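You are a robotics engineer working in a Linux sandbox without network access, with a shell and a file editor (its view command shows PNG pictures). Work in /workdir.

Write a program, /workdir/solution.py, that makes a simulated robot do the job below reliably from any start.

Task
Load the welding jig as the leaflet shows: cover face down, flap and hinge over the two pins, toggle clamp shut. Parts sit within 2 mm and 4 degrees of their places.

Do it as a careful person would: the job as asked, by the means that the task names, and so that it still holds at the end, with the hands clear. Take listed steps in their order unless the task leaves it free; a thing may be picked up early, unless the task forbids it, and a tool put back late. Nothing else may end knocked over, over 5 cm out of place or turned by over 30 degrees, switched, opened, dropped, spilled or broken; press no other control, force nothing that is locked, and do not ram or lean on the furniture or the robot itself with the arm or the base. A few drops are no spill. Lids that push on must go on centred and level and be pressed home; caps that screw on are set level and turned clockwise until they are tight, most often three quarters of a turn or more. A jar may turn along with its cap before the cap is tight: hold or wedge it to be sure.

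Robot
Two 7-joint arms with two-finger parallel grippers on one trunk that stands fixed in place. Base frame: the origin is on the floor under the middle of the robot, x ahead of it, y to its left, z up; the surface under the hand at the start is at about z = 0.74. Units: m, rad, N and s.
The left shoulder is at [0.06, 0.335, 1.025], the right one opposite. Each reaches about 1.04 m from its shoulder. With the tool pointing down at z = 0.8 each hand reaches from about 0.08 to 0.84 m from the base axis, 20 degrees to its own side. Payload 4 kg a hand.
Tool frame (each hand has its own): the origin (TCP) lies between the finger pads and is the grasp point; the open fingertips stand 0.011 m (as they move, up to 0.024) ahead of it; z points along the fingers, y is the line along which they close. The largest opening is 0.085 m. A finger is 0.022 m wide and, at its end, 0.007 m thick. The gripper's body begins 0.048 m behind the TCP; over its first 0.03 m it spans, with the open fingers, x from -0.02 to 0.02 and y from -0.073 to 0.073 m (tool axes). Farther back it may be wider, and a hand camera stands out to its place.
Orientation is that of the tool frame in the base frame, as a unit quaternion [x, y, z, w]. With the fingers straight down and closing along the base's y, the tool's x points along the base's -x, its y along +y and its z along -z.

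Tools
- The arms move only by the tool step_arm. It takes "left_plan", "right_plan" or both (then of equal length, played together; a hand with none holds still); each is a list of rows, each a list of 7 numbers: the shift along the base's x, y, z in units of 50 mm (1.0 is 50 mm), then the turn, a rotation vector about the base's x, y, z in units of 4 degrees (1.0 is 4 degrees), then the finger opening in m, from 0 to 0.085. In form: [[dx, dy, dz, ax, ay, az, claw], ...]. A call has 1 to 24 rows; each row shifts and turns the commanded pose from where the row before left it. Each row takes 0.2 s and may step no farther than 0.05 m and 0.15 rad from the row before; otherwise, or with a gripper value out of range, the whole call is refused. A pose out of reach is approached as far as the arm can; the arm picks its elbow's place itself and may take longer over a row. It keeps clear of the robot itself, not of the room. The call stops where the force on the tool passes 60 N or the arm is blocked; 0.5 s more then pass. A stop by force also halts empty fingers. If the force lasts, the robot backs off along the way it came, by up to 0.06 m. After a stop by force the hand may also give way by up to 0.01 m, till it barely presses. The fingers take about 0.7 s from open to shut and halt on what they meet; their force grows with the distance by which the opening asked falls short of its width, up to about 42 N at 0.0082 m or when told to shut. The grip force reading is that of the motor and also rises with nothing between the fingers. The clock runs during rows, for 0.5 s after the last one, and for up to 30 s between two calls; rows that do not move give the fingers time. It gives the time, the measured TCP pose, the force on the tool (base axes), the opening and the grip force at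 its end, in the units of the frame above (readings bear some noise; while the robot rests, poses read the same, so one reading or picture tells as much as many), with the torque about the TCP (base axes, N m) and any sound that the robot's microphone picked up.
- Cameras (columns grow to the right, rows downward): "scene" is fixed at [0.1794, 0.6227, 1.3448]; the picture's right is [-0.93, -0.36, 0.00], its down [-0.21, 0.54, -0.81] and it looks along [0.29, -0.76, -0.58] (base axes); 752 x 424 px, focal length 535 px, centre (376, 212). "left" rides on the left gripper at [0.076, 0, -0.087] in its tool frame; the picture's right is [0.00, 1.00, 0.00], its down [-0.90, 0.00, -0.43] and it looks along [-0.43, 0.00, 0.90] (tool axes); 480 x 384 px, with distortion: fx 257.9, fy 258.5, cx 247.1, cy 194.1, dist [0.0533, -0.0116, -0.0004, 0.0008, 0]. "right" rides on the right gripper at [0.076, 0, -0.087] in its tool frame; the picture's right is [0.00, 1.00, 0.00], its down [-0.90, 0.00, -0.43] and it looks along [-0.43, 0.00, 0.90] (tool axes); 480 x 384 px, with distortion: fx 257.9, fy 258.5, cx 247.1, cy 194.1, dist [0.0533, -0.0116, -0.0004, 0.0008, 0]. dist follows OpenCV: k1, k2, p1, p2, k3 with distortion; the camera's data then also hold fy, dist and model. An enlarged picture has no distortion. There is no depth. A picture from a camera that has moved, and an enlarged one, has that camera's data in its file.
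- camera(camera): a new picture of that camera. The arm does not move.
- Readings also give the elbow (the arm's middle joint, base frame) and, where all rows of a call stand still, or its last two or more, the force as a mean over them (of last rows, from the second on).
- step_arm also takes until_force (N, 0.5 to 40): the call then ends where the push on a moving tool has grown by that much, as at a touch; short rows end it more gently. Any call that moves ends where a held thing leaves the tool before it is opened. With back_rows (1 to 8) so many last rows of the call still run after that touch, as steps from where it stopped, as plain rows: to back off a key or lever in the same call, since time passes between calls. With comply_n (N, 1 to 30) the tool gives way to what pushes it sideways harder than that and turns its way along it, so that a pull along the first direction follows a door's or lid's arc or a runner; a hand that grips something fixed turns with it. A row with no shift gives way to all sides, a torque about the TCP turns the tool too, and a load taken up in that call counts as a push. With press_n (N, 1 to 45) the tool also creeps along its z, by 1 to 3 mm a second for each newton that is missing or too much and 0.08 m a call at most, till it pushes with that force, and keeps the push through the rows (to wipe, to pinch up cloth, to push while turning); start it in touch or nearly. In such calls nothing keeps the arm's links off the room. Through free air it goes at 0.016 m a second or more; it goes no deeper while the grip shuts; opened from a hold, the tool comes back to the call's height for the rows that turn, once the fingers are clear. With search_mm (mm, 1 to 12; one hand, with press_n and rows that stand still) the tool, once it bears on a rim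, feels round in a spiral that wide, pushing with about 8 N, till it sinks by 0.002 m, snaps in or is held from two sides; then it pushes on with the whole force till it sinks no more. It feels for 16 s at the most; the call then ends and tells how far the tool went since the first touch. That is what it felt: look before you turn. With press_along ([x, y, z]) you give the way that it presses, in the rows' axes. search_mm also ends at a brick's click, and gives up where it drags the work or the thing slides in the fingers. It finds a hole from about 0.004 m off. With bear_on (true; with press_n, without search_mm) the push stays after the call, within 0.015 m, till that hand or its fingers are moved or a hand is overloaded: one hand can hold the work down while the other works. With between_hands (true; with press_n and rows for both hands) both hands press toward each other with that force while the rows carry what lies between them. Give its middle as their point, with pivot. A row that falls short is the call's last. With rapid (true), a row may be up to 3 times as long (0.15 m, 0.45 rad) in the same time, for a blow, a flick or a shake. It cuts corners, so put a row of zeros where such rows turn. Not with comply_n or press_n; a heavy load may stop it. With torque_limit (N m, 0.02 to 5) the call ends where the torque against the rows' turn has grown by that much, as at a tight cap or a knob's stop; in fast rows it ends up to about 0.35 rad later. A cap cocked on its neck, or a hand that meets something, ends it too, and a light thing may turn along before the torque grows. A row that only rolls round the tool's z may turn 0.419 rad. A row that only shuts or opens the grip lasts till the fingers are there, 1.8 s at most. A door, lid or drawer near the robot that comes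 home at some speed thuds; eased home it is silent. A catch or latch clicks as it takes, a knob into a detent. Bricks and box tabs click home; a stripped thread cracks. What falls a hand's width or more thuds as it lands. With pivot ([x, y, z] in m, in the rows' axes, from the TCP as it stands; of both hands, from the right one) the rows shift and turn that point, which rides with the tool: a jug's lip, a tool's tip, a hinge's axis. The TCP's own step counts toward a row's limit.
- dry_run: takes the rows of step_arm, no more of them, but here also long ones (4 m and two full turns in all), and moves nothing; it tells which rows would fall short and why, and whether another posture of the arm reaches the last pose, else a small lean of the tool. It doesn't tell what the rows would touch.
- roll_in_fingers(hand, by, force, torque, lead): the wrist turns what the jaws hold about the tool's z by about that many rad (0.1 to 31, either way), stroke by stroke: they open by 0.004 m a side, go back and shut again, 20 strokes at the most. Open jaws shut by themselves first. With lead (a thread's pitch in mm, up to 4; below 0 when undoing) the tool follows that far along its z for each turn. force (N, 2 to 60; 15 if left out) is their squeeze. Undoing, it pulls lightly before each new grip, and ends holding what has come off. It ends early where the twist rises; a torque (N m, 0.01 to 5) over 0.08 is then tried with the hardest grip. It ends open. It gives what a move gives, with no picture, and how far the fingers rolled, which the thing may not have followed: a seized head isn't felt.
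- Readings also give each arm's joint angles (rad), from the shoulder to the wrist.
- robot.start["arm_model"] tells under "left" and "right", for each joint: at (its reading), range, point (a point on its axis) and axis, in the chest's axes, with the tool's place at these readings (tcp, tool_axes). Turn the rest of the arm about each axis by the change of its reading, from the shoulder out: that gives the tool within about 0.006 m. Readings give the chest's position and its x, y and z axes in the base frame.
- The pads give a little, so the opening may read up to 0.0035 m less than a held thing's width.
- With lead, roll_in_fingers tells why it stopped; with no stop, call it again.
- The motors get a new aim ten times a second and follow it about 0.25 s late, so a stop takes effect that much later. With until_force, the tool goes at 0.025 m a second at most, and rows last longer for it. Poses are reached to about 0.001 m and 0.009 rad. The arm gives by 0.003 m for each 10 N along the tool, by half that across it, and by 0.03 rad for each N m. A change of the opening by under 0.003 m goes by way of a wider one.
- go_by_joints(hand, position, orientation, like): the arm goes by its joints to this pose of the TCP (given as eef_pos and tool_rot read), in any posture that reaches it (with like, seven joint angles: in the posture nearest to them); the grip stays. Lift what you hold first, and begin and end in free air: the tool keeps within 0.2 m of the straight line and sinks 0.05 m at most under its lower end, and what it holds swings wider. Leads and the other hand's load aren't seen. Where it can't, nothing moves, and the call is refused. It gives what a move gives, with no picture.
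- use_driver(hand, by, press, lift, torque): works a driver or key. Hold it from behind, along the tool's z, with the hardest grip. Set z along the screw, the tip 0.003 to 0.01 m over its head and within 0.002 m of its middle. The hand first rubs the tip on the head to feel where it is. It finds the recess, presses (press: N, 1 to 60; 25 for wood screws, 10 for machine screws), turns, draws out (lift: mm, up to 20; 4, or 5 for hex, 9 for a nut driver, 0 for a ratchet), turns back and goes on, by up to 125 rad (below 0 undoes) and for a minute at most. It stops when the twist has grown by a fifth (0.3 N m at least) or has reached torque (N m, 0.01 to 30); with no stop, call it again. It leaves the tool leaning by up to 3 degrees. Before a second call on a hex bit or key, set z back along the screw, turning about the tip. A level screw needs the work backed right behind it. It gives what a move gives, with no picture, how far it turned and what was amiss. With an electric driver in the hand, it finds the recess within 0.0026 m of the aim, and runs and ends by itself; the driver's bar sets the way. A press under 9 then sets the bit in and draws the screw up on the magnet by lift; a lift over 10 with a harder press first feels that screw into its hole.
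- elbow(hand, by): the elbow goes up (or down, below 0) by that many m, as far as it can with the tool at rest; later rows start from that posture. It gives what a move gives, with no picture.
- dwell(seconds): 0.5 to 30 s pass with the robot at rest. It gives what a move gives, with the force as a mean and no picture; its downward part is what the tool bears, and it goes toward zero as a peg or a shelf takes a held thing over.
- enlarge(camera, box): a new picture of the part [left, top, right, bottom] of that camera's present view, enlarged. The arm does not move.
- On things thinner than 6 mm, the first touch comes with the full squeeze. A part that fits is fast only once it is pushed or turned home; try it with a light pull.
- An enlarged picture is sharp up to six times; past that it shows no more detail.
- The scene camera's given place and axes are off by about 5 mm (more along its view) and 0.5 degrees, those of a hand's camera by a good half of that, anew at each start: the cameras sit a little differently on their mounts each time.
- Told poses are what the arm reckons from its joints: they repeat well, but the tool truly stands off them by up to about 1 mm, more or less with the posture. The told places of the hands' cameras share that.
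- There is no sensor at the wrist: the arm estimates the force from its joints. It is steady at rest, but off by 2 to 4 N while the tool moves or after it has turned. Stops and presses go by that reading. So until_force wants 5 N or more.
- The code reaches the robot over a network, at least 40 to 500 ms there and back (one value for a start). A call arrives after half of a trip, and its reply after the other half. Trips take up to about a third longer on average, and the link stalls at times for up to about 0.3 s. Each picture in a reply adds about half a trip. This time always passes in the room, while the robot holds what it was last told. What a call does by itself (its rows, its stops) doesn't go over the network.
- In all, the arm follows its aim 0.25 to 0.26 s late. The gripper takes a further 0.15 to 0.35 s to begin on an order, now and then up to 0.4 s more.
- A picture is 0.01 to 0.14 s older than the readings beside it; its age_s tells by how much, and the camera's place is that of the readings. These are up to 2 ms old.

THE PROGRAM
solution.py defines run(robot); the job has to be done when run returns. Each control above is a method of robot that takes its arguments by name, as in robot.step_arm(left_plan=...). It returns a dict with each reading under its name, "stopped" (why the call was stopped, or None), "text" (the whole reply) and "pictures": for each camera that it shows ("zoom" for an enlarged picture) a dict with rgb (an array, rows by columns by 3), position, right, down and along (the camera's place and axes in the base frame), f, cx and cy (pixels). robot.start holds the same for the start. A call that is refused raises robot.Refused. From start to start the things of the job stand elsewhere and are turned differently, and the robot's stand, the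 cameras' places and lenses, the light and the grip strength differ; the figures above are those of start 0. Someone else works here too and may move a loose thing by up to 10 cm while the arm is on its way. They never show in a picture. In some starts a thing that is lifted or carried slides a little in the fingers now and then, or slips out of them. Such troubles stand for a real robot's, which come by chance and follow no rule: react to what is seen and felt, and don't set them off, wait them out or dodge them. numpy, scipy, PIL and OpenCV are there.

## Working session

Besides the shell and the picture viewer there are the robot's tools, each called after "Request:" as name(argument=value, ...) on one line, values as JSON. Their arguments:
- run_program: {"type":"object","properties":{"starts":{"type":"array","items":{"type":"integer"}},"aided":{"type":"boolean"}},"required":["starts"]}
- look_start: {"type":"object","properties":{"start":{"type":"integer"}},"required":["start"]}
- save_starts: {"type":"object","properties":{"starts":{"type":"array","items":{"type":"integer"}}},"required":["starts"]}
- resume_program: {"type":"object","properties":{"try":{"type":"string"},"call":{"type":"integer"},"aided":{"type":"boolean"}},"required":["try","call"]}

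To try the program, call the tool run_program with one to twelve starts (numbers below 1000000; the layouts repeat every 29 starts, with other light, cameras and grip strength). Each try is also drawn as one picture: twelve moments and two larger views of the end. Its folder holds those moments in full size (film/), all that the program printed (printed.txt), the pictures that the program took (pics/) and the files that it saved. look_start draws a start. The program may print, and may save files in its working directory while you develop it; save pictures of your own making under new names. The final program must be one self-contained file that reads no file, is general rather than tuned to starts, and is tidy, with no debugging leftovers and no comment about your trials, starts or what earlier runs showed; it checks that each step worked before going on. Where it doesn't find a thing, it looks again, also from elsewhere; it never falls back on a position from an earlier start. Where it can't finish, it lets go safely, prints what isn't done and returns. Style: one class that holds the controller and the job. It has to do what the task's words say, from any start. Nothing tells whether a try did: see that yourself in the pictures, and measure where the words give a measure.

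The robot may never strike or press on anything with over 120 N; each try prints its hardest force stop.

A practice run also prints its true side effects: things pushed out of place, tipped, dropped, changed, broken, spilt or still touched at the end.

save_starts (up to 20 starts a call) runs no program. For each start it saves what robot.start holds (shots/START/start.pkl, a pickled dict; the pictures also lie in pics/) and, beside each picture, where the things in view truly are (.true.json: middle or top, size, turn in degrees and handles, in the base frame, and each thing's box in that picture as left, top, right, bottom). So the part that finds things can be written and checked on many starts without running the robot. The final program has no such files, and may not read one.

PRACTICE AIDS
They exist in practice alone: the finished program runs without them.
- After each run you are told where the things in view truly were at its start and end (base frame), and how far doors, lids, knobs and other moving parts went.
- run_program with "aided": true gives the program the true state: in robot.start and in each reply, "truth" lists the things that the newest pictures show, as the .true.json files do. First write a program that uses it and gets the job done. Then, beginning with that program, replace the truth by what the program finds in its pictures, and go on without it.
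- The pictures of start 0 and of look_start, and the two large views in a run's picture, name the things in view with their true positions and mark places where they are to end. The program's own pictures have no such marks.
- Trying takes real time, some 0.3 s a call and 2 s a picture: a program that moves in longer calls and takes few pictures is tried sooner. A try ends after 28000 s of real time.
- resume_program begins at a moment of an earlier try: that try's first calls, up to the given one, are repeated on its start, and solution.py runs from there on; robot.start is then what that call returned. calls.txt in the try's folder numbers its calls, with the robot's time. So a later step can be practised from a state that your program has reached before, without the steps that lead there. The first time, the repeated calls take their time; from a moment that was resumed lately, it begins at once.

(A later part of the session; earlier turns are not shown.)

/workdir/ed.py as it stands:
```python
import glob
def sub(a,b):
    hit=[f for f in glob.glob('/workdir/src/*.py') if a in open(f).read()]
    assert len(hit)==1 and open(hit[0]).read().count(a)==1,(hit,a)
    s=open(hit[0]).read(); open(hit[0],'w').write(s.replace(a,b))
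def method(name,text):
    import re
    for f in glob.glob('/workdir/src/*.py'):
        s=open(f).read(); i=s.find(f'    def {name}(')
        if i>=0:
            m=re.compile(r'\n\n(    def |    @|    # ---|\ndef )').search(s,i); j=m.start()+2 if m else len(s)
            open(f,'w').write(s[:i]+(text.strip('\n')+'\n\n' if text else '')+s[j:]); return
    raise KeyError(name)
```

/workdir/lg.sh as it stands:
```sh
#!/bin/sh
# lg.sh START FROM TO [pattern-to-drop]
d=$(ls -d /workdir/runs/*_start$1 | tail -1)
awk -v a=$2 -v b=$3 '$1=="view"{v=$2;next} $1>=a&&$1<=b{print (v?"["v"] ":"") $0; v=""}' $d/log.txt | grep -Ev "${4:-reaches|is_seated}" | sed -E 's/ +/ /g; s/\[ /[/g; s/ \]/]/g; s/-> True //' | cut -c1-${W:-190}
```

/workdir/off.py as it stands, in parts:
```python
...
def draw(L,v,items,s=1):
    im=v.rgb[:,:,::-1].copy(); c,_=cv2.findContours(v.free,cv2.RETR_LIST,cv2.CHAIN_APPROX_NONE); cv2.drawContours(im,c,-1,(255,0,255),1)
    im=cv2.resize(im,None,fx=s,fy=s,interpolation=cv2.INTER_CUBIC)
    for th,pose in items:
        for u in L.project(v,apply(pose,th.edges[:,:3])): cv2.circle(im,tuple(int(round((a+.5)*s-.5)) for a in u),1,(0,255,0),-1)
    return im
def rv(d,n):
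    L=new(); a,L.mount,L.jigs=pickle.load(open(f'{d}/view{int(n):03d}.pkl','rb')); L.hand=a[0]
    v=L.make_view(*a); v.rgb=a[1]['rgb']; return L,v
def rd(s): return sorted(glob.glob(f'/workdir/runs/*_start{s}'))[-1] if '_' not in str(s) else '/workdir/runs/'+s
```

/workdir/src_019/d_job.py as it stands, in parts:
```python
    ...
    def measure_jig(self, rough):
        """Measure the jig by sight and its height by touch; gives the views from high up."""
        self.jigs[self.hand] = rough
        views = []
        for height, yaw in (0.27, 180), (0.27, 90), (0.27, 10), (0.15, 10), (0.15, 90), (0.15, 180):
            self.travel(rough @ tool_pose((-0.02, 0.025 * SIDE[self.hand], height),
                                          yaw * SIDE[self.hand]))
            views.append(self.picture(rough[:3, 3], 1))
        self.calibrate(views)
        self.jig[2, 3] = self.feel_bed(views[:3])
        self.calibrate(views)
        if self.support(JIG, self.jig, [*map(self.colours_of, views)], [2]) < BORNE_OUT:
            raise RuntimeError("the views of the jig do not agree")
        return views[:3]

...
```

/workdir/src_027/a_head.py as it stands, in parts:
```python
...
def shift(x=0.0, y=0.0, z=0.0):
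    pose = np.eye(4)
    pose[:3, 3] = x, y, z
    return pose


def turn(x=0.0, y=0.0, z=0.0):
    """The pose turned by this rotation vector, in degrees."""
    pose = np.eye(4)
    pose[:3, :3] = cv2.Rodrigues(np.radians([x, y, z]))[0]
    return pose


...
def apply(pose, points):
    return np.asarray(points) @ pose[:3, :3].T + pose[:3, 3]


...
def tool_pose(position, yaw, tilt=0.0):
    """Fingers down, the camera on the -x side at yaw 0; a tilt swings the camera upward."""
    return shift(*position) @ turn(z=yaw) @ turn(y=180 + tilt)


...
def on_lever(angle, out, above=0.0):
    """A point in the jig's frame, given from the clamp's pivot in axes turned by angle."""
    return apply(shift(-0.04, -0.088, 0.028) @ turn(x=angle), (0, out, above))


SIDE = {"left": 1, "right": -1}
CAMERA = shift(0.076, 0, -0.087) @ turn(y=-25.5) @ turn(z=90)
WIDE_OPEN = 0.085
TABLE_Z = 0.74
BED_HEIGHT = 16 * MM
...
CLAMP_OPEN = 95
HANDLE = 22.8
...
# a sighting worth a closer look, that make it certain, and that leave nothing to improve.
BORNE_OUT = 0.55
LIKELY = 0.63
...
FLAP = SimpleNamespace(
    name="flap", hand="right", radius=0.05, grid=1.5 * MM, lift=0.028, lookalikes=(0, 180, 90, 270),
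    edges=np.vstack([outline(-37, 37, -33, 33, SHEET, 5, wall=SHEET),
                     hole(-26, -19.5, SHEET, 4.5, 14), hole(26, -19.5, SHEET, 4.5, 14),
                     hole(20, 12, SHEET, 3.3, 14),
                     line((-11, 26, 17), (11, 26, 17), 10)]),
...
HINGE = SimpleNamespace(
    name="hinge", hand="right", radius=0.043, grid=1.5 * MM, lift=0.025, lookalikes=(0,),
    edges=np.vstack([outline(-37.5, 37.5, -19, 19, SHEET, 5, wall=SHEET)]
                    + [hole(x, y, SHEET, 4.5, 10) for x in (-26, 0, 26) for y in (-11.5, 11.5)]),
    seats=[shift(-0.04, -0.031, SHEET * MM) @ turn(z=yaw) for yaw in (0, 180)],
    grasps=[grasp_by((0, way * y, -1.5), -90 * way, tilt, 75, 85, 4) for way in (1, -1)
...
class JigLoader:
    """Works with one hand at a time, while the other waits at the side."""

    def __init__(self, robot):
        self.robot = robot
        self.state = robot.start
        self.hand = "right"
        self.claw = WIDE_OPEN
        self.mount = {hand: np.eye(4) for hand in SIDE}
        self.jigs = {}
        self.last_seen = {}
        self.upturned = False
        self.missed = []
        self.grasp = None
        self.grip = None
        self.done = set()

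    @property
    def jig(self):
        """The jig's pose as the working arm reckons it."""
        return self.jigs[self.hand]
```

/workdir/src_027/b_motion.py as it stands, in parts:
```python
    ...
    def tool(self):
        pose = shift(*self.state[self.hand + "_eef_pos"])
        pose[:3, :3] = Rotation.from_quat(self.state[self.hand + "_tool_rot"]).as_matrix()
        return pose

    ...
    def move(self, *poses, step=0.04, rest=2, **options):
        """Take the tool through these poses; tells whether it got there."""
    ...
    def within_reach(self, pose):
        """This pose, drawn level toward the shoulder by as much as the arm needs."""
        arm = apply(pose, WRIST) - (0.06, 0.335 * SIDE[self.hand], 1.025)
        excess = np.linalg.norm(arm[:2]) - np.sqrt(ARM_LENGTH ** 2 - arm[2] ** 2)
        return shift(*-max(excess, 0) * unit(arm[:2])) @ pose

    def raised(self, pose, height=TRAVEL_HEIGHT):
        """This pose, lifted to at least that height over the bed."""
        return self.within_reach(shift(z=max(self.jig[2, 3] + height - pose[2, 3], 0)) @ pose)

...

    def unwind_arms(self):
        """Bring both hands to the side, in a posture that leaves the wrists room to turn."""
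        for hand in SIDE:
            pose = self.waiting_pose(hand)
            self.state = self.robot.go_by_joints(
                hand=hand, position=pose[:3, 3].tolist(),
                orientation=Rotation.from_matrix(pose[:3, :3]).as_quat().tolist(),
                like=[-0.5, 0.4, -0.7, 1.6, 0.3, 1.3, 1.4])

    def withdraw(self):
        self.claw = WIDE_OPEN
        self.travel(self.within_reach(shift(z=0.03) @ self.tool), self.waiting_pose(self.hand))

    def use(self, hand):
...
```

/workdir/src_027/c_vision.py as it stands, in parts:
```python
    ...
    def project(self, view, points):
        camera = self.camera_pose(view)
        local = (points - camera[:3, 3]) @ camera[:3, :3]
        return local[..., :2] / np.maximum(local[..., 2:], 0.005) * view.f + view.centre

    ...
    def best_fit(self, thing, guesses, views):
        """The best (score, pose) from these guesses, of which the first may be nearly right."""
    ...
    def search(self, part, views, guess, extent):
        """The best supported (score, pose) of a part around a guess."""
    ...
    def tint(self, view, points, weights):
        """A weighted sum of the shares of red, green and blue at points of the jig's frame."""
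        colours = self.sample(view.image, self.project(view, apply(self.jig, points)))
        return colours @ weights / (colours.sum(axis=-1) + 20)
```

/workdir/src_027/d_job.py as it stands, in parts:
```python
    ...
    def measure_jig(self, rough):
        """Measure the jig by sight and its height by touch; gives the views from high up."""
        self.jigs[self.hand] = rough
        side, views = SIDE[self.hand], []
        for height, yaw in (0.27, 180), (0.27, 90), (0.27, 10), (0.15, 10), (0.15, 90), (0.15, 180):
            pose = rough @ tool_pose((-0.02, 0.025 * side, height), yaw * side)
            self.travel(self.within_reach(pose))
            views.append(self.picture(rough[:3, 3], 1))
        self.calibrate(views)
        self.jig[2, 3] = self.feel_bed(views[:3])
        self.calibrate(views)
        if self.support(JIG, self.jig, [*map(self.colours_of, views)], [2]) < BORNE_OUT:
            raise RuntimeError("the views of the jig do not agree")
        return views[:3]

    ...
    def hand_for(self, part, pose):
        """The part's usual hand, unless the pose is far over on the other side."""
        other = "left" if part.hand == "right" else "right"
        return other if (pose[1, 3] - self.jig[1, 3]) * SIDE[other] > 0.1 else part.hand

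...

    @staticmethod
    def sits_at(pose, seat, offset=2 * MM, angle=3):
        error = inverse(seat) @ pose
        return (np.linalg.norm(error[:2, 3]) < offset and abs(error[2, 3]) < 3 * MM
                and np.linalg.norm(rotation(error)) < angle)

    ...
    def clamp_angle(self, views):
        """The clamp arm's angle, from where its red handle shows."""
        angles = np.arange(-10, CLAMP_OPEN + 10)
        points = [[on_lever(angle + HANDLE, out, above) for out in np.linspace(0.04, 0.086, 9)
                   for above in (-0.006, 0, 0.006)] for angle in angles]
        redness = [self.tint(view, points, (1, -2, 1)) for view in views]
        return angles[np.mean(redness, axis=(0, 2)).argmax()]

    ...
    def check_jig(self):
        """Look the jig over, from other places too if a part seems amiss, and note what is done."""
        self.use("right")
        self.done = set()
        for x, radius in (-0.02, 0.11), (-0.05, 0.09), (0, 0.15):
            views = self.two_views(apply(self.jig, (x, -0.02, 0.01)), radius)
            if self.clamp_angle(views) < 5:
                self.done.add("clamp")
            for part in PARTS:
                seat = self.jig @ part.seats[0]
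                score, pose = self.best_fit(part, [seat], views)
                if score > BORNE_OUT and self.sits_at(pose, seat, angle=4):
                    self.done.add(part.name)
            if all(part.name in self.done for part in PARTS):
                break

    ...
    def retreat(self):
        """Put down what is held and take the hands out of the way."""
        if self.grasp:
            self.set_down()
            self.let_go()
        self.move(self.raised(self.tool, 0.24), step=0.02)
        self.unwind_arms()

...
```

Request:
run_program(starts=[18,25,26,40,41,42,43,44,45,46,47,48])

```text
start 18: the program ran to its end; ended at 321 s after 178 calls; force stops 0; side effects: none; picture: runs/027_start18/film.png
truly, at the start (base frame, m): pressed cover middle [0.481, 0.065, 0.764], turned 90.0 degrees; tabbed flap middle [0.479, -0.068, 0.764], turned 136.0 degrees; flat hinge middle [0.531, -0.315, 0.759], turned -90.0 degrees; toggle clamp middle [0.441, -0.215, 0.829], turned to 95.0 degrees (shut 0.0, open 95.0); water tube middle [0.563, -0.515, 0.783], turned -90.0 degrees; copper shank middle [0.639, -0.515, 0.783], turned -90.0 degrees; leaflet middle [0.722, -0.1, 0.873], turned -86.0 degrees; electrode cap middle [0.551, -0.605, 0.752], turned -90.0 degrees
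truly, at the end (base frame, m): pressed cover middle [0.481, -0.11, 0.76], turned 90.0 degrees; tabbed flap middle [0.442, -0.109, 0.764], turned -90.0 degrees; flat hinge middle [0.441, -0.141, 0.76], turned -90.0 degrees; red work t-shirt middle [0.48, 0.559, 0.784], its own corners (two of the hem, then the upper outer ends) [[0.469, 0.629, 0.741], [0.473, 0.418, 0.749], [0.419, 0.506, 0.741], [0.43, 0.544, 0.741]], the middle of its top edge [0.408, 0.489, 0.741], 13% lying open; water tube middle [0.563, -0.515, 0.783], turned -90.0 degrees; toggle clamp middle [0.441, -0.151, 0.797], turned to 0.1 degrees (shut 0.0, open 95.0); copper shank middle [0.639, -0.515, 0.783], turned -90.0 degrees; electrode cap middle [0.551, -0.605, 0.752], turned -90.0 degrees
truly, parts that move: toggle clamp turns from 0 (shut) to 95 (open) degrees: 95 at the start, 0.1 to 95 on the way, 0.1 at the end
The jig is loaded and clamped.
t321 cpu17 transfers [1, 2, 1] inspects 8 stops 0 lost 0 unreach 0

start 25: the program ran to its end; ended at 280 s after 145 calls; force stops 0; side effects: none; picture: runs/027_start25/film.png
truly, at the start (base frame, m): pressed cover middle [0.531, 0.265, 0.764], turned 90.0 degrees; tabbed flap middle [0.372, -0.105, 0.748], turned -19.0 degrees; flat hinge middle [0.581, -0.115, 0.759], turned -90.0 degrees; toggle clamp middle [0.491, -0.015, 0.829], turned to 95.0 degrees (shut 0.0, open 95.0); water tube middle [0.613, -0.315, 0.783], turned -90.0 degrees; copper shank middle [0.689, -0.315, 0.783], turned -90.0 degrees; electrode cap middle [0.601, -0.405, 0.752], turned -90.0 degrees; leaflet middle [0.807, 0.142, 0.873], turned -89.0 degrees
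truly, at the end (base frame, m): pressed cover middle [0.531, 0.09, 0.76], turned 90.0 degrees; tabbed flap middle [0.491, 0.09, 0.764], turned -90.0 degrees; flat hinge middle [0.491, 0.059, 0.76], turned -90.0 degrees; water tube middle [0.613, -0.315, 0.783], turned -90.0 degrees; electrode cap middle [0.601, -0.405, 0.752], turned -90.0 degrees; copper shank middle [0.689, -0.315, 0.783], turned -90.0 degrees
truly, parts that move: toggle clamp turns from 0 (shut) to 95 (open) degrees: 95 at the start, 0.1 to 95 on the way, 0.1 at the end
The jig is loaded and clamped.
t279 cpu14 transfers [1, 1, 1] inspects 7 stops 0 lost 0 unreach 0

start 26: the program ran to its end; ended at 355 s after 163 calls; force stops 0; side effects: none; picture: runs/027_start26/film.png
truly, at the start (base frame, m): pressed cover middle [0.431, 0.165, 0.764], turned 90.0 degrees; tabbed flap middle [0.264, -0.191, 0.748], turned -109.0 degrees; flat hinge middle [0.481, -0.215, 0.759], turned -90.0 degrees; toggle clamp middle [0.391, -0.115, 0.829], turned to 95.0 degrees (shut 0.0, open 95.0); water tube middle [0.513, -0.415, 0.783], turned -90.0 degrees; copper shank middle [0.589, -0.415, 0.783], turned -90.0 degrees; leaflet middle [0.682, 0.086, 0.873], turned -97.0 degrees; electrode cap middle [0.501, -0.505, 0.752], turned -90.0 degrees
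truly, at the end (base frame, m): pressed cover middle [0.431, -0.01, 0.76], turned 90.0 degrees; tabbed flap middle [0.39, -0.01, 0.764], turned -90.0 degrees; flat hinge middle [0.391, -0.041, 0.76], turned -90.0 degrees; water tube middle [0.513, -0.415, 0.783], turned -90.0 degrees; electrode cap middle [0.501, -0.505, 0.752], turned -90.0 degrees; copper shank middle [0.589, -0.415, 0.783], turned -90.0 degrees; red work t-shirt middle [0.43, 0.659, 0.784], its own corners (two of the hem, then the upper outer ends) [[0.419, 0.729, 0.741], [0.423, 0.518, 0.749], [0.369, 0.606, 0.741], [0.38, 0.644, 0.741]], the middle of its top edge [0.358, 0.589, 0.741], 13% lying open; toggle clamp middle [0.391, -0.051, 0.797], turned to 0.1 degrees (shut 0.0, open 95.0)
truly, parts that move: toggle clamp turns from 0 (shut) to 95 (open) degrees: 95 at the start, 0.1 to 95 on the way, 0.1 at the end
The jig is loaded and clamped.
t354 cpu17 transfers [1, 2, 1] inspects 9 stops 0 lost 0 unreach 0

start 40: the program ran to its end; ended at 316 s after 161 calls; force stops 0; side effects: none; picture: runs/027_start40/film.png
truly, at the start (base frame, m): pressed cover middle [0.431, 0.215, 0.764], turned 90.0 degrees; tabbed flap middle [0.337, -0.102, 0.759], turned 61.0 degrees; flat hinge middle [0.481, -0.165, 0.759], turned -90.0 degrees; water tube middle [0.513, -0.365, 0.783], turned -90.0 degrees; copper shank middle [0.589, -0.365, 0.783], turned -90.0 degrees; toggle clamp middle [0.391, -0.065, 0.829], turned to 95.0 degrees (shut 0.0, open 95.0); electrode cap middle [0.501, -0.455, 0.752], turned -90.0 degrees; leaflet middle [0.739, 0.055, 0.873], turned -94.0 degrees
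truly, at the end (base frame, m): pressed cover middle [0.431, 0.04, 0.76], turned 90.0 degrees; tabbed flap middle [0.391, 0.04, 0.764], turned -90.0 degrees; flat hinge middle [0.391, 0.009, 0.76], turned -90.0 degrees; water tube middle [0.513, -0.365, 0.783], turned -90.0 degrees; electrode cap middle [0.501, -0.455, 0.752], turned -90.0 degrees; copper shank middle [0.589, -0.365, 0.783], turned -90.0 degrees; red work t-shirt middle [0.43, 0.709, 0.784], its own corners (two of the hem, then the upper outer ends) [[0.419, 0.779, 0.741], [0.423, 0.568, 0.749], [0.369, 0.656, 0.741], [0.38, 0.694, 0.741]], the middle of its top edge [0.358, 0.639, 0.741], 13% lying open
truly, parts that move: toggle clamp turns from 0 (shut) to 95 (open) degrees: 95 at the start, 0 to 95 on the way, 0 at the end
The jig is loaded and clamped.
t316 cpu31 transfers [1, 1, 2] inspects 8 stops 1 lost 1 unreach 0

start 41: the program ran to its end; ended at 350 s after 180 calls; force stops 0; side effects: none; picture: runs/027_start41/film.png
truly, at the start (base frame, m): pressed cover middle [0.431, 0.165, 0.764], turned 90.0 degrees; tabbed flap middle [0.27, -0.189, 0.748], turned 136.0 degrees; flat hinge middle [0.481, -0.215, 0.759], turned -90.0 degrees; toggle clamp middle [0.391, -0.115, 0.829], turned to 95.0 degrees (shut 0.0, open 95.0); water tube middle [0.513, -0.415, 0.783], turned -90.0 degrees; copper shank middle [0.589, -0.415, 0.783], turned -90.0 degrees; leaflet middle [0.744, 0.02, 0.873], turned -103.0 degrees; electrode cap middle [0.501, -0.505, 0.752], turned -90.0 degrees
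truly, at the end (base frame, m): pressed cover middle [0.431, -0.01, 0.76], turned 90.0 degrees; tabbed flap middle [0.391, -0.009, 0.764], turned -90.0 degrees; flat hinge middle [0.391, -0.041, 0.76], turned -90.0 degrees; water tube middle [0.513, -0.415, 0.783], turned -90.0 degrees; electrode cap middle [0.501, -0.505, 0.752], turned -90.0 degrees; copper shank middle [0.589, -0.415, 0.783], turned -90.0 degrees; red work t-shirt middle [0.43, 0.659, 0.784], its own corners (two of the hem, then the upper outer ends) [[0.419, 0.729, 0.741], [0.423, 0.518, 0.749], [0.369, 0.606, 0.741], [0.38, 0.644, 0.741]], the middle of its top edge [0.358, 0.589, 0.741], 13% lying open; toggle clamp middle [0.391, -0.051, 0.797], turned to -0.0 degrees (shut 0.0, open 95.0)
truly, parts that move: toggle clamp turns from 0 (shut) to 95 (open) degrees: 95 at the start, 0 to 95 on the way, -0 at the end
The jig is loaded and clamped.
t350 cpu19 transfers [3, 1, 1] inspects 10 stops 2 lost 2 unreach 0

start 42: the program ran to its end; ended at 325 s after 183 calls; force stops 0; side effects: none; picture: runs/027_start42/film.png
truly, at the start (base frame, m): pressed cover middle [0.531, 0.215, 0.764], turned 90.0 degrees; tabbed flap middle [0.463, 0.057, 0.764], turned -90.0 degrees; flat hinge middle [0.581, -0.165, 0.759], turned -90.0 degrees; toggle clamp middle [0.491, -0.065, 0.829], turned to 95.0 degrees (shut 0.0, open 95.0); water tube middle [0.613, -0.365, 0.783], turned -90.0 degrees; copper shank middle [0.689, -0.365, 0.783], turned -90.0 degrees
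truly, at the end (base frame, m): pressed cover middle [0.531, 0.04, 0.76], turned 90.0 degrees; tabbed flap middle [0.491, 0.04, 0.764], turned -90.0 degrees; flat hinge middle [0.491, 0.009, 0.76], turned -90.0 degrees; water tube middle [0.613, -0.365, 0.783], turned -90.0 degrees; electrode cap middle [0.601, -0.455, 0.752], turned -90.0 degrees; copper shank middle [0.689, -0.365, 0.783], turned -90.0 degrees; red work t-shirt middle [0.531, 0.709, 0.784], its own corners (two of the hem, then the upper outer ends) [[0.519, 0.778, 0.741], [0.523, 0.568, 0.749], [0.47, 0.655, 0.741], [0.48, 0.694, 0.741]], the middle of its top edge [0.458, 0.639, 0.741], 13% lying open
truly, parts that move: toggle clamp turns from 0 (shut) to 95 (open) degrees: 95 at the start, 0 to 95 on the way, 0 at the end
The jig is loaded and clamped.
t325 cpu21 transfers [1, 3, 1] inspects 10 stops 1 lost 1 unreach 0

start 43: the program ran to its end; ended at 311 s after 171 calls; force stops 0; side effects: none; picture: runs/027_start43/film.png
truly, at the start (base frame, m): pressed cover middle [0.531, 0.065, 0.764], turned 90.0 degrees; tabbed flap middle [0.562, -0.165, 0.764], turned 168.0 degrees; flat hinge middle [0.581, -0.315, 0.759], turned -90.0 degrees; toggle clamp middle [0.491, -0.215, 0.829], turned to 95.0 degrees (shut 0.0, open 95.0); leaflet middle [0.814, -0.087, 0.873], turned -97.0 degrees; water tube middle [0.613, -0.515, 0.783], turned -90.0 degrees; copper shank middle [0.689, -0.515, 0.783], turned -90.0 degrees
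truly, at the end (base frame, m): pressed cover middle [0.53, -0.11, 0.76], turned 90.0 degrees; tabbed flap middle [0.491, -0.11, 0.764], turned -90.0 degrees; flat hinge middle [0.492, -0.141, 0.76], turned -90.0 degrees; water tube middle [0.613, -0.515, 0.783], turned -90.0 degrees; toggle clamp middle [0.491, -0.151, 0.797], turned to 0.1 degrees (shut 0.0, open 95.0); electrode cap middle [0.601, -0.605, 0.752], turned -90.0 degrees; copper shank middle [0.689, -0.515, 0.783], turned -90.0 degrees
truly, parts that move: toggle clamp turns from 0 (shut) to 95 (open) degrees: 95 at the start, 0.1 to 95 on the way, 0.1 at the end
The jig is loaded and clamped.
t311 cpu15 transfers [1, 2, 1] inspects 8 stops 0 lost 0 unreach 0

start 44: the program ran to its end; ended at 381 s after 197 calls; force stops 0; side effects: none; picture: runs/027_start44/film.png
truly, at the start (base frame, m): pressed cover middle [0.481, 0.215, 0.764], turned 90.0 degrees; tabbed flap middle [0.456, 0.065, 0.764], turned -172.0 degrees; flat hinge middle [0.531, -0.165, 0.759], turned -90.0 degrees; toggle clamp middle [0.441, -0.065, 0.829], turned to 95.0 degrees (shut 0.0, open 95.0); water tube middle [0.563, -0.365, 0.783], turned -90.0 degrees; copper shank middle [0.639, -0.365, 0.783], turned -90.0 degrees; electrode cap middle [0.551, -0.455, 0.752], turned -90.0 degrees; leaflet middle [0.758, 0.084, 0.873], turned -86.0 degrees
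truly, at the end (base frame, m): pressed cover middle [0.481, 0.04, 0.76], turned 90.0 degrees; tabbed flap middle [0.441, 0.04, 0.764], turned -90.0 degrees; flat hinge middle [0.442, 0.009, 0.76], turned -90.0 degrees; water tube middle [0.563, -0.365, 0.783], turned -90.0 degrees; electrode cap middle [0.551, -0.455, 0.752], turned -90.0 degrees; copper shank middle [0.639, -0.365, 0.783], turned -90.0 degrees; red work t-shirt middle [0.481, 0.709, 0.784], its own corners (two of the hem, then the upper outer ends) [[0.469, 0.778, 0.741], [0.473, 0.568, 0.749], [0.42, 0.655, 0.741], [0.43, 0.694, 0.741]], the middle of its top edge [0.408, 0.639, 0.741], 13% lying open
truly, parts that move: toggle clamp turns from 0 (shut) to 95 (open) degrees: 95 at the start, 0.1 to 95 on the way, 0.1 at the end
The jig is loaded and clamped.
t381 cpu18 transfers [1, 2, 2] inspects 10 stops 1 lost 1 unreach 0

start 45: the program ran to its end; ended at 307 s after 165 calls; force stops 0; side effects: none; picture: runs/027_start45/film.png
truly, at the start (base frame, m): pressed cover middle [0.431, 0.165, 0.764], turned 90.0 degrees; tabbed flap middle [0.446, 0.04, 0.764], turned -27.0 degrees; flat hinge middle [0.481, -0.215, 0.759], turned -90.0 degrees; toggle clamp middle [0.391, -0.115, 0.829], turned to 95.0 degrees (shut 0.0, open 95.0); water tube middle [0.513, -0.415, 0.783], turned -90.0 degrees; copper shank middle [0.589, -0.415, 0.783], turned -90.0 degrees; leaflet middle [0.715, 0.027, 0.873], turned -91.0 degrees; electrode cap middle [0.501, -0.505, 0.752], turned -90.0 degrees
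truly, at the end (base frame, m): pressed cover middle [0.431, -0.01, 0.76], turned 90.0 degrees; tabbed flap middle [0.391, -0.01, 0.764], turned -90.0 degrees; flat hinge middle [0.391, -0.041, 0.76], turned -90.0 degrees; water tube middle [0.513, -0.415, 0.783], turned -90.0 degrees; electrode cap middle [0.501, -0.505, 0.752], turned -90.0 degrees; copper shank middle [0.589, -0.415, 0.783], turned -90.0 degrees; red work t-shirt middle [0.431, 0.659, 0.784], its own corners (two of the hem, then the upper outer ends) [[0.419, 0.728, 0.741], [0.423, 0.518, 0.749], [0.37, 0.605, 0.741], [0.38, 0.644, 0.741]], the middle of its top edge [0.358, 0.589, 0.741], 13% lying open; toggle clamp middle [0.391, -0.051, 0.797], turned to 0.1 degrees (shut 0.0, open 95.0)
truly, parts that move: toggle clamp turns from 0 (shut) to 95 (open) degrees: 95 at the start, 0.1 to 95 on the way, 0.1 at the end
The jig is loaded and clamped.
t306 cpu17 transfers [1, 2, 1] inspects 8 stops 0 lost 0 unreach 0

start 46: the program ran to its end; ended at 252 s after 142 calls; force stops 0; side effects: none; picture: runs/027_start46/film.png
truly, at the start (base frame, m): pressed cover middle [0.431, 0.215, 0.764], turned 90.0 degrees; tabbed flap middle [0.272, -0.061, 0.755], turned 173.0 degrees; flat hinge middle [0.481, -0.165, 0.759], turned -90.0 degrees; toggle clamp middle [0.391, -0.065, 0.829], turned to 95.0 degrees (shut 0.0, open 95.0); leaflet middle [0.731, 0.023, 0.873], turned -88.0 degrees; water tube middle [0.513, -0.365, 0.783], turned -90.0 degrees; copper shank middle [0.589, -0.365, 0.783], turned -90.0 degrees; electrode cap middle [0.501, -0.455, 0.752], turned -90.0 degrees
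truly, at the end (base frame, m): pressed cover middle [0.431, 0.04, 0.76], turned 90.0 degrees; tabbed flap middle [0.391, 0.041, 0.764], turned -90.0 degrees; flat hinge middle [0.391, 0.009, 0.76], turned -90.0 degrees; water tube middle [0.513, -0.365, 0.783], turned -90.0 degrees; electrode cap middle [0.501, -0.455, 0.752], turned -90.0 degrees; copper shank middle [0.589, -0.365, 0.783], turned -90.0 degrees
truly, parts that move: toggle clamp turns from 0 (shut) to 95 (open) degrees: 95 at the start, -0 to 95 on the way, -0 at the end
The jig is loaded and clamped.
t252 cpu15 transfers [1, 1, 1] inspects 7 stops 0 lost 0 unreach 0

start 47: the program ran to its end; ended at 310 s after 172 calls; force stops 0; side effects: none; picture: runs/027_start47/film.png
truly, at the start (base frame, m): pressed cover middle [0.481, 0.065, 0.764], turned 90.0 degrees; tabbed flap middle [0.479, -0.068, 0.764], turned 136.0 degrees; flat hinge middle [0.531, -0.315, 0.759], turned -90.0 degrees; toggle clamp middle [0.441, -0.215, 0.829], turned to 95.0 degrees (shut 0.0, open 95.0); leaflet middle [0.722, -0.1, 0.873], turned -86.0 degrees; water tube middle [0.563, -0.515, 0.783], turned -90.0 degrees; copper shank middle [0.639, -0.515, 0.783], turned -90.0 degrees
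truly, at the end (base frame, m): pressed cover middle [0.481, -0.11, 0.76], turned 90.0 degrees; tabbed flap middle [0.441, -0.109, 0.764], turned -90.0 degrees; flat hinge middle [0.442, -0.141, 0.76], turned -90.0 degrees; red work t-shirt middle [0.48, 0.559, 0.784], its own corners (two of the hem, then the upper outer ends) [[0.469, 0.629, 0.741], [0.473, 0.418, 0.749], [0.419, 0.506, 0.741], [0.43, 0.544, 0.741]], the middle of its top edge [0.408, 0.489, 0.741], 13% lying open; water tube middle [0.563, -0.515, 0.783], turned -90.0 degrees; toggle clamp middle [0.441, -0.151, 0.797], turned to 0.1 degrees (shut 0.0, open 95.0); copper shank middle [0.639, -0.515, 0.783], turned -90.0 degrees; electrode cap middle [0.551, -0.605, 0.752], turned -90.0 degrees
truly, parts that move: toggle clamp turns from 0 (shut) to 95 (open) degrees: 95 at the start, 0.1 to 95 on the way, 0.1 at the end
The jig is loaded and clamped.
t309 cpu16 transfers [1, 2, 1] inspects 8 stops 0 lost 0 unreach 0

start 48: the program ran to its end; ended at 279 s after 169 calls; force stops 0; side effects: none; picture: runs/027_start48/film.png
truly, at the start (base frame, m): pressed cover middle [0.431, 0.165, 0.764], turned 90.0 degrees; tabbed flap middle [0.408, 0.027, 0.764], turned -6.0 degrees; flat hinge middle [0.481, -0.215, 0.759], turned -90.0 degrees; toggle clamp middle [0.391, -0.115, 0.829], turned to 95.0 degrees (shut 0.0, open 95.0); water tube middle [0.513, -0.415, 0.783], turned -90.0 degrees; copper shank middle [0.589, -0.415, 0.783], turned -90.0 degrees; electrode cap middle [0.501, -0.505, 0.752], turned -90.0 degrees; leaflet middle [0.723, -0.041, 0.873], turned -92.0 degrees
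truly, at the end (base frame, m): pressed cover middle [0.432, -0.01, 0.76], turned 90.0 degrees; tabbed flap middle [0.391, -0.01, 0.764], turned -90.0 degrees; flat hinge middle [0.392, -0.041, 0.76], turned -90.0 degrees; water tube middle [0.513, -0.415, 0.783], turned -90.0 degrees; electrode cap middle [0.501, -0.505, 0.752], turned -90.0 degrees; copper shank middle [0.589, -0.415, 0.783], turned -90.0 degrees; red work t-shirt middle [0.43, 0.659, 0.784], its own corners (two of the hem, then the upper outer ends) [[0.419, 0.729, 0.741], [0.423, 0.518, 0.749], [0.369, 0.606, 0.741], [0.38, 0.644, 0.741]], the middle of its top edge [0.358, 0.589, 0.741], 13% lying open; toggle clamp middle [0.391, -0.051, 0.797], turned to 0.0 degrees (shut 0.0, open 95.0)
truly, parts that move: toggle clamp turns from 0 (shut) to 95 (open) degrees: 95 at the start, 0 to 95 on the way, 0 at the end
The jig is loaded and clamped.
t279 cpu16 transfers [1, 2, 1] inspects 8 stops 0 lost 0 unreach 0
```

View /workdir/runs/027_start41/film.png

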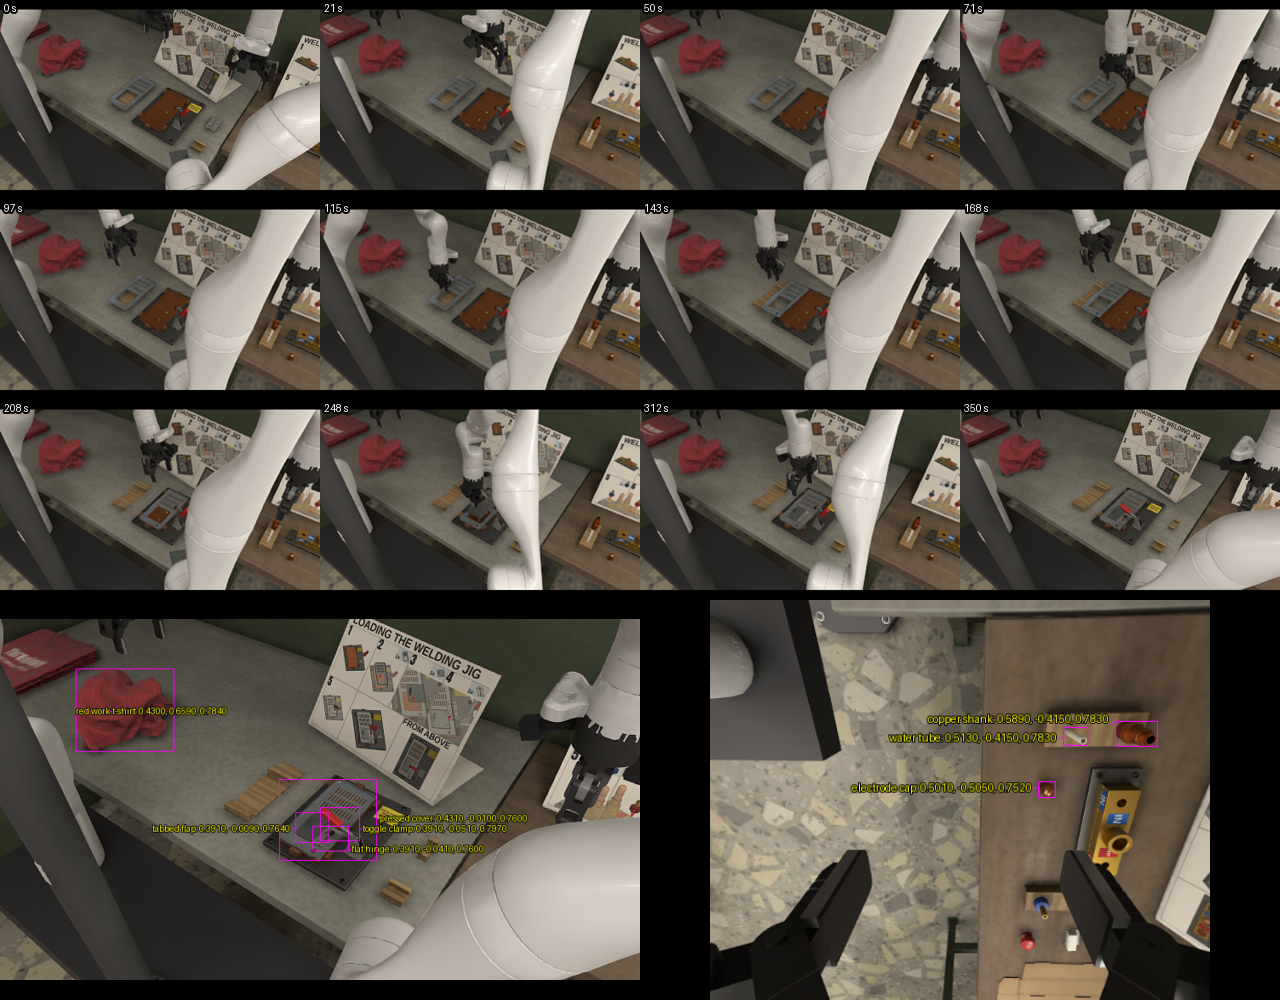

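```bash
cd /workdir && cat > marg.py <<'E'
import re,sys,glob,numpy as np
for d in sorted(glob.glob(f'runs/{sys.argv[1]}_*')):
    t=open(d+'/log.txt').read()
    ins={p:[float(x) for x in re.findall(rf' inspect {p} .*-> \(([\d.]+)',t)] for p in ('cover','flap','hinge')}
    F=[(np.linalg.norm(eval(f)),int(tm)) for tm,f in re.findall(r' (\d+) move .* F(\[[^\]]*\])',t)]
    chk=[re.findall(r'best_fit \w+ -> \(([\d.]+)',c.split('== ')[0]) for c in t.split('== check_jig')[1:]]
    jig=re.findall(r'best_fit jig -> \(([\d.]+)',t)
    print(d[9:],'jig',*[j[:4] for j in jig],'insp',*['%.2f'%min(v or [0]) for v in ins.values()],'chk',*['/'.join(x[1:4] for x in c) for c in chk],'ang',*re.findall(r'clamp_angle .*-> (\S+)',t),'F %.0f@%d'%max(F),'ff',*set(x[:2] for x in re.findall(r'pick cover.*True ff(\S+)',t)))
E
python marg.py 027
```

```text
start18 jig 0.85 insp 0.90 0.88 0.94 chk .89/.77/.91 .83/.76/.72 ang 95 -3 F 6@74 ff 19
start25 jig 0.94 insp 0.87 0.89 0.95 chk .91/.76/.90 .83/.71/.71 ang 94 -2 F 7@82 ff 23
start26 jig 0.95 insp 0.91 0.87 0.94 chk .89/.77/.90 .82/.72/.72 ang 91 -2 F 7@86 ff 24
start40 jig 0.97 insp 0.92 0.86 0.95 chk .91/.79/.90 .84/.73/.72 ang 94 -2 F 9@13 ff 36
start41 jig 0.96 insp 0.91 0.86 0.95 chk .90/.76/.92 .84/.74/.71 ang 87 -2 F 11@38 ff 36 35
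start42 jig 0.85 insp 0.85 0.86 0.96 chk .86/.71/.93 .81/.68/.75 ang 92 -2 F 7@73 ff 32
start43 jig 0.88 insp 0.91 0.93 0.95 chk .88/.78/.91 .84/.72/.73 ang 90 -4 F 10@43 ff 25
start44 jig 0.85 insp 0.88 0.87 0.97 chk .88/.78/.93 .81/.76/.76 ang 91 -3 F 7@80 ff 40
start45 jig 0.88 insp 0.89 0.90 0.96 chk .90/.78/.94 .84/.76/.74 ang 89 -2 F 9@76 ff 35
start46 jig 0.96 insp 0.91 0.88 0.94 chk .92/.79/.91 .85/.72/.74 ang 7 -3 F 8@33 ff 29
start47 jig 0.85 insp 0.91 0.90 0.96 chk .88/.80/.93 .84/.75/.72 ang 94 -3 F 6@36 ff 19
start48 jig 0.88 insp 0.90 0.90 0.94 chk .87/.80/.90 .82/.74/.75 ang 9 -4 F 9@12 ff 35
```

```bash
cd /workdir && cat > t20.py <<'E'
from t17 import *
def chk(d):
    ls=open(d+'/log.txt').read().split('\n'); n=0; r=[]
    for l in ls:
        if l.startswith('   view'): n=int(l.split()[1])
        if ' clamp_angle' in l: r.append(n)
    return r
if __name__=='__main__':
  ims=[]
  d=rd(46)
  for n in chk(d):
    for m in n-1,n:
        L,v=rv(d,m); im=draw(L,v,[])
        angles = np.arange(-10, CLAMP_OPEN + 10,5)
        points = np.array([[on_lever(angle + HANDLE, out, above) for out in np.linspace(0.04, 0.086, 9) for above in (-0.006, 0, 0.006)] for angle in angles])
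        for k,c in ((2,(0,255,0)),(21,(255,255,0))):
            for u in L.project(v,apply(L.jig,points[k])): cv2.circle(im,tuple(int(a) for a in u),1,c,-1)
        ims.append(im); print(m,(L.tint(v,points,(1,-2,1)).mean(1)*100).astype(int))
  cv2.imwrite('v/a.png',np.vstack([np.hstack(ims[:2]),np.hstack(ims[2:])]))
E
python t20.py; W=220 ./lg.sh 46 225 245 'best_fit'
```

```text
49 [ 0  0  0  0  0  0  0  0  0  0  0  0  0 -1 -1 -1 -1 -1  0  0  0  0  0]
50 [ 0  0  0  0  0  0  0  0 -1 -1 -1 -1  0  0 -1 -1 -1  0  0  0  0  0  0]
51 [29 31 32 32 29 27 23 18  9  2 -1 -1 -1 -1 -1 -1  0  0  0  0  0  0  0]
52 [23 33 32 24 14  6  2  0  0  0  0  0  0 -1 -1 -1 -1 -1 -1  0  0  0  0]
[49] 228 move Jv<[-20. -36.8 160.] h-90.0 [-0. 20.]> err [0.2 -0.6 0.6] [0. -0. 0.2] F[0.4, -0.1, -0.3] w0.0853 
[50] 228 clamp_angle (v49, v50) -> 7
228 == push_clamp 
 230 move Jv<[-40. -154.7 180.] h-90.0 [0. -0.]> err [-0. 0. -0.3] [0.2 0.2 -0.1] F[0.4, 0.9, 0.4] w0.0 
 234 move Jv<[-40. -154.7 112.2] h-90.0 [0. -0.]> err [0.4 0.2 0.3] [0.2 0.2 -0.1] F[-0.2, -1.3, 0.6] w0.0 
 240 move Jv<[-40. -39. 92.9] h-90.0 [0. -0.]> Jv<[-40. -35.7 87.5] h-90.0 [0. -0.]> err [-0.3 0.6 -0.7] [-0.2 0. -0.2] F[0.4, -0.5, 0.7] w0.0 click 
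 242 move Jv<[-40.3 -35.1 160.] h-90.2 [0. -0.2]> err [0.2 -0.4 -0.2] [0. -0. -0.] F[0.3, 0.6, 0.5] w0.0 
242 == check_jig 
 243 move Jv<[-20. -36.8 160.] h-90.0 [-0. 20.]> err [-0.5 0.5 0.1] [-0.1 -0.5 0.3] F[-0.4, 0.9, -1.0] w0.0853 
```

View /workdir/v/a.png

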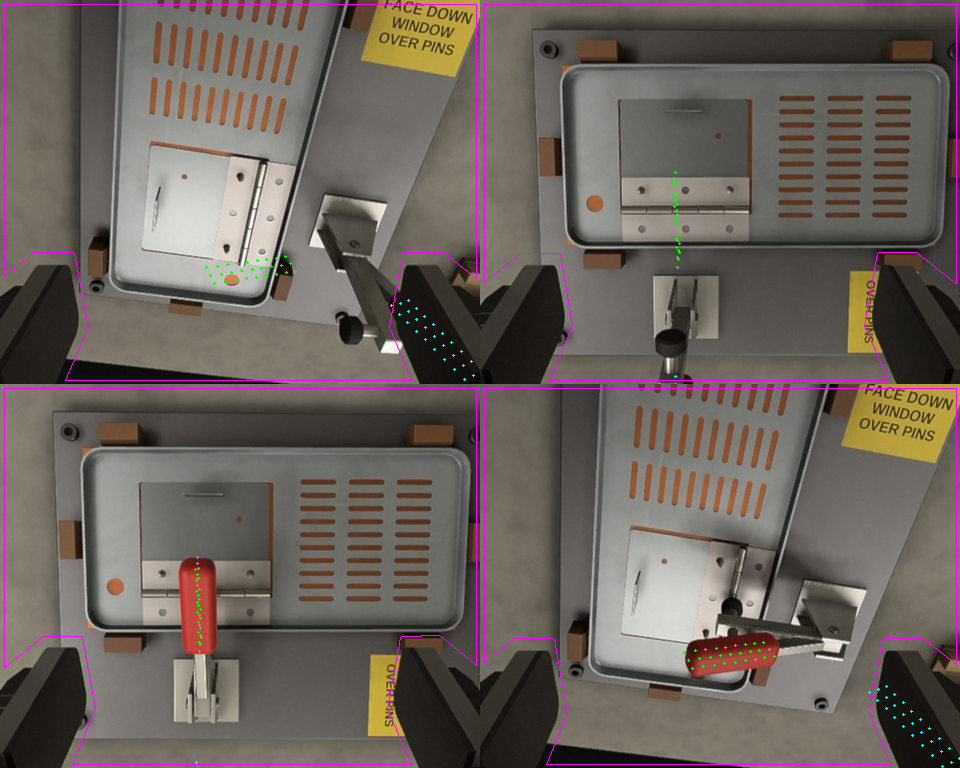

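```bash
cd /workdir && python - <<'E'
from ed import *
method('clamp_angle','''
    def clamp_is_shut(self, views):
        """Whether the clamp's red handle shows, and does so at the very end of its swing."""
        angles = np.arange(-10, CLAMP_OPEN)
        points = [[on_lever(angle + HANDLE, out, above) for out in np.linspace(0.04, 0.086, 9)
                   for above in (-0.006, 0, 0.006)] for angle in angles]
        redness = np.mean([self.tint(view, points, (1, -2, 1)) for view in views], axis=(0, 2))
        return np.ptp(redness) > 0.1 and angles[redness.argmax()] < 4
''')
sub("if self.clamp_angle(views) < 5:","if self.clamp_is_shut(views):")
E
sed -i 's/clamp_angle/clamp_is_shut/' dev.py marg.py
cat > t21.py <<'E'
from t20 import *
R=[]
for d in sorted(glob.glob('runs/019_*')+glob.glob('runs/017_*')+glob.glob('runs/027_*')):
    for n in chk(d):
        L,v=rv(d,n); _,v0=rv(d,n-1)
        angles = np.arange(-10, CLAMP_OPEN)
        points = [[on_lever(angle + HANDLE, out, above) for out in np.linspace(0.04, 0.086, 9) for above in (-0.006, 0, 0.006)] for angle in angles]
        r=np.mean([L.tint(view, points, (1, -2, 1)) for view in (v0,v)], axis=(0, 2)); R.append((np.ptp(r),angles[r.argmax()],L.clamp_is_shut([v0,v])))
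R=np.array(R); s=R[:,2]>0
print(s.sum(),R[s].min(0),R[s].max(0),(~s).sum(),R[~s].max(0))
E
python t21.py
```

```text
29 [ 0.3 -4.   1. ] [0.36 2.   1.  ] 28 [ 0.05 94.    0.  ]
```

```bash
cd /workdir && python - <<'E'
from ed import *
sub("np.ptp(redness) > 0.1 and angles[redness.argmax()] < 4","np.ptp(redness) > 0.15 and angles[redness.argmax()] < 5")
E
cat > t22.py <<'E'
from t17 import *
def job(d):
    ls=open(d+'/log.txt').read().split('\n'); n=0; last={}
    for l in ls:
        if l.startswith('   view'): n=int(l.split()[1])
        for p in 'cover','flap':
            if f' inspect {p}' in l: last[p]=n
    out=d[9:]
    for p,part in ('cover',FLAP),('flap',HINGE):
        L,v=rv(d,last[p]); _,v0=rv(d,last[p]-1); seat=L.jig@part.seats[0]
        s,q=L.search(part,[v0,v],seat,.025); s2,q2=L.best_fit(part,[seat],[v0,v])
        out+=f' | no {part.name}: search {s:.2f} {L.sits_at(q,seat)} z{(q-seat)[2,3]*1000:.1f} fit {s2:.2f} {L.sits_at(q2,seat,angle=4)}'
    return out
print('\n'.join(Pool(2).map(job,sorted(glob.glob('runs/027_*')))))
E
python t22.py; grep -h feel_bed runs/02[7]_*/log.txt runs/019_*/log.txt | awk '{printf "%s ",$NF}'
```

```text
start18 | no flap: search 0.55 False z2.7 fit 0.55 True | no hinge: search 0.51 False z-4.4 fit 0.46 True
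start25 | no flap: search 0.51 False z15.6 fit 0.55 False | no hinge: search 0.48 False z-1.0 fit 0.48 False
start26 | no flap: search 0.54 False z-7.0 fit 0.55 True | no hinge: search 0.51 False z-4.6 fit 0.45 True
start40 | no flap: search 0.55 False z13.9 fit 0.52 False | no hinge: search 0.50 False z-4.2 fit 0.44 True
start41 | no flap: search 0.52 False z-4.3 fit 0.57 False | no hinge: search 0.51 False z-4.0 fit 0.45 True
start42 | no flap: search 0.60 False z5.4 fit 0.60 False | no hinge: search 0.45 False z0.6 fit 0.46 True
start43 | no flap: search 0.60 False z5.7 fit 0.60 False | no hinge: search 0.45 True z-0.3 fit 0.45 True
start44 | no flap: search 0.55 False z4.4 fit 0.57 False | no hinge: search 0.46 False z-1.6 fit 0.47 False
start45 | no flap: search 0.55 False z6.1 fit 0.55 False | no hinge: search 0.46 True z-1.4 fit 0.46 True
start46 | no flap: search 0.56 False z12.5 fit 0.53 False | no hinge: search 0.45 True z-0.9 fit 0.45 True
start47 | no flap: search 0.53 False z3.4 fit 0.59 True | no hinge: search 0.46 True z-1.9 fit 0.45 True
start48 | no flap: search 0.52 False z13.9 fit 0.55 False | no hinge: search 0.48 True z-1.5 fit 0.48 True
0.7554 0.7554 0.7559 0.7545 0.7556 0.7556 0.7558 0.7557 0.755 0.7556 0.7557 0.7557 0.755 0.7553 0.756 0.7561 0.7553 0.7562 0.7563 0.7557 0.7556 0.7558 0.7561 0.7552 0.7556 0.7555 0.7553 0.7554 0.7562 0.7557 0.7558 0.7548 0.7562 0.7559 0.7558 1.006 0.7558 0.7554 0.7555 0.7559 0.7556 0.7557 0.7549 0.7557 
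```

```bash
cd /workdir && python - <<'E'
from ed import *
sub("BORNE_OUT = 0.55","BORNE_OUT = 0.6")
method('unwind_arms','''
    def unwind_arms(self):
        """Bring both hands to the side, in a posture that leaves the wrists room to turn."""
        for self.hand in self.hand, OTHER[self.hand]:
            pose = self.waiting_pose()
            goal = dict(hand=self.hand, position=pose[:3, 3].tolist(), like=EASY_POSTURE,
                        orientation=Rotation.from_matrix(pose[:3, :3]).as_quat().tolist())
            try:
                self.state = self.robot.go_by_joints(**goal)
            except self.robot.Refused:
                self.move(shift(*(pose - self.tool)[:3, 3]) @ self.tool)
                self.state = self.robot.go_by_joints(**goal)
''')
sub('''    @staticmethod
    def waiting_pose(hand):
        return tool_pose((0.38, 0.42 * SIDE[hand], TABLE_Z + 0.31), 90 * SIDE[hand])
''','''    def waiting_pose(self):
        return tool_pose((0.38, 0.42 * self.side, TABLE_Z + 0.31), 90 * self.side)
''')
sub("self.waiting_pose(self.hand))","self.waiting_pose())")
sub('''        for self.hand in self.hand, OTHER[self.hand]:
            pose''','''        for hand in self.hand, OTHER[self.hand]:
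            self.hand = hand
            pose''')
sub("goal = dict(hand=self.hand,","goal = dict(hand=hand,")
sub('''SIDE = {"left": 1, "right": -1}
''','''SIDE = {"left": 1, "right": -1}
OTHER = {"left": "right", "right": "left"}
EASY_POSTURE = [-0.5, 0.4, -0.7, 1.6, 0.3, 1.3, 1.4]
''')
sub('''        self.hand = "right"
        self.claw''','''        self.hand = "left"
        self.claw''')
sub('''other = "left" if part.hand == "right" else "right"''','other = OTHER[part.hand]')
import glob
for f in glob.glob('src/*.py'):
    s=open(f).read(); open(f,'w').write(s.replace('SIDE[self.hand]','self.side'))
sub('''    @property
    def width(self):''','''    @property
    def side(self):
        return SIDE[self.hand]

    @property
    def width(self):''')
sub("        side, views = self.side, []","        views = []")
sub("tool_pose((-0.02, 0.025 * side, height), yaw * side)","tool_pose((-0.02, 0.025 * self.side, height), yaw * self.side)")
sub('''        self.move(self.raised(self.tool, 0.24), step=0.02)
''','''        rise = max(TABLE_Z + 0.26 - self.tool[2, 3], 0)
        self.move(self.within_reach(shift(z=rise) @ self.tool), step=0.02)
''')
E
grep -n "self.jig\b" src/d_job.py | sed -n 1,3p; sed -i "s/if name == 'calibrate': s += f\" jig/if name == 'calibrate': s += f\" sup {L.support(JIG, L.jig, [*map(L.colours_of, a[0])], [2]):.2f} jig/" dev.py; sed -i "s/'insp',/*re.findall(r' sup (\\\\S+)',t)[1::2],'insp',/" marg.py; ./build.sh
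```

```text
17:                part, views, self.jig @ shift(-0.06, 0.13 * SIDE[part.hand], -0.004), 0.17)
30:        self.jig[2, 3] = self.feel_bed(views[:3])
32:        if self.support(JIG, self.jig, [*map(self.colours_of, views)], [2]) < BORNE_OUT:
```

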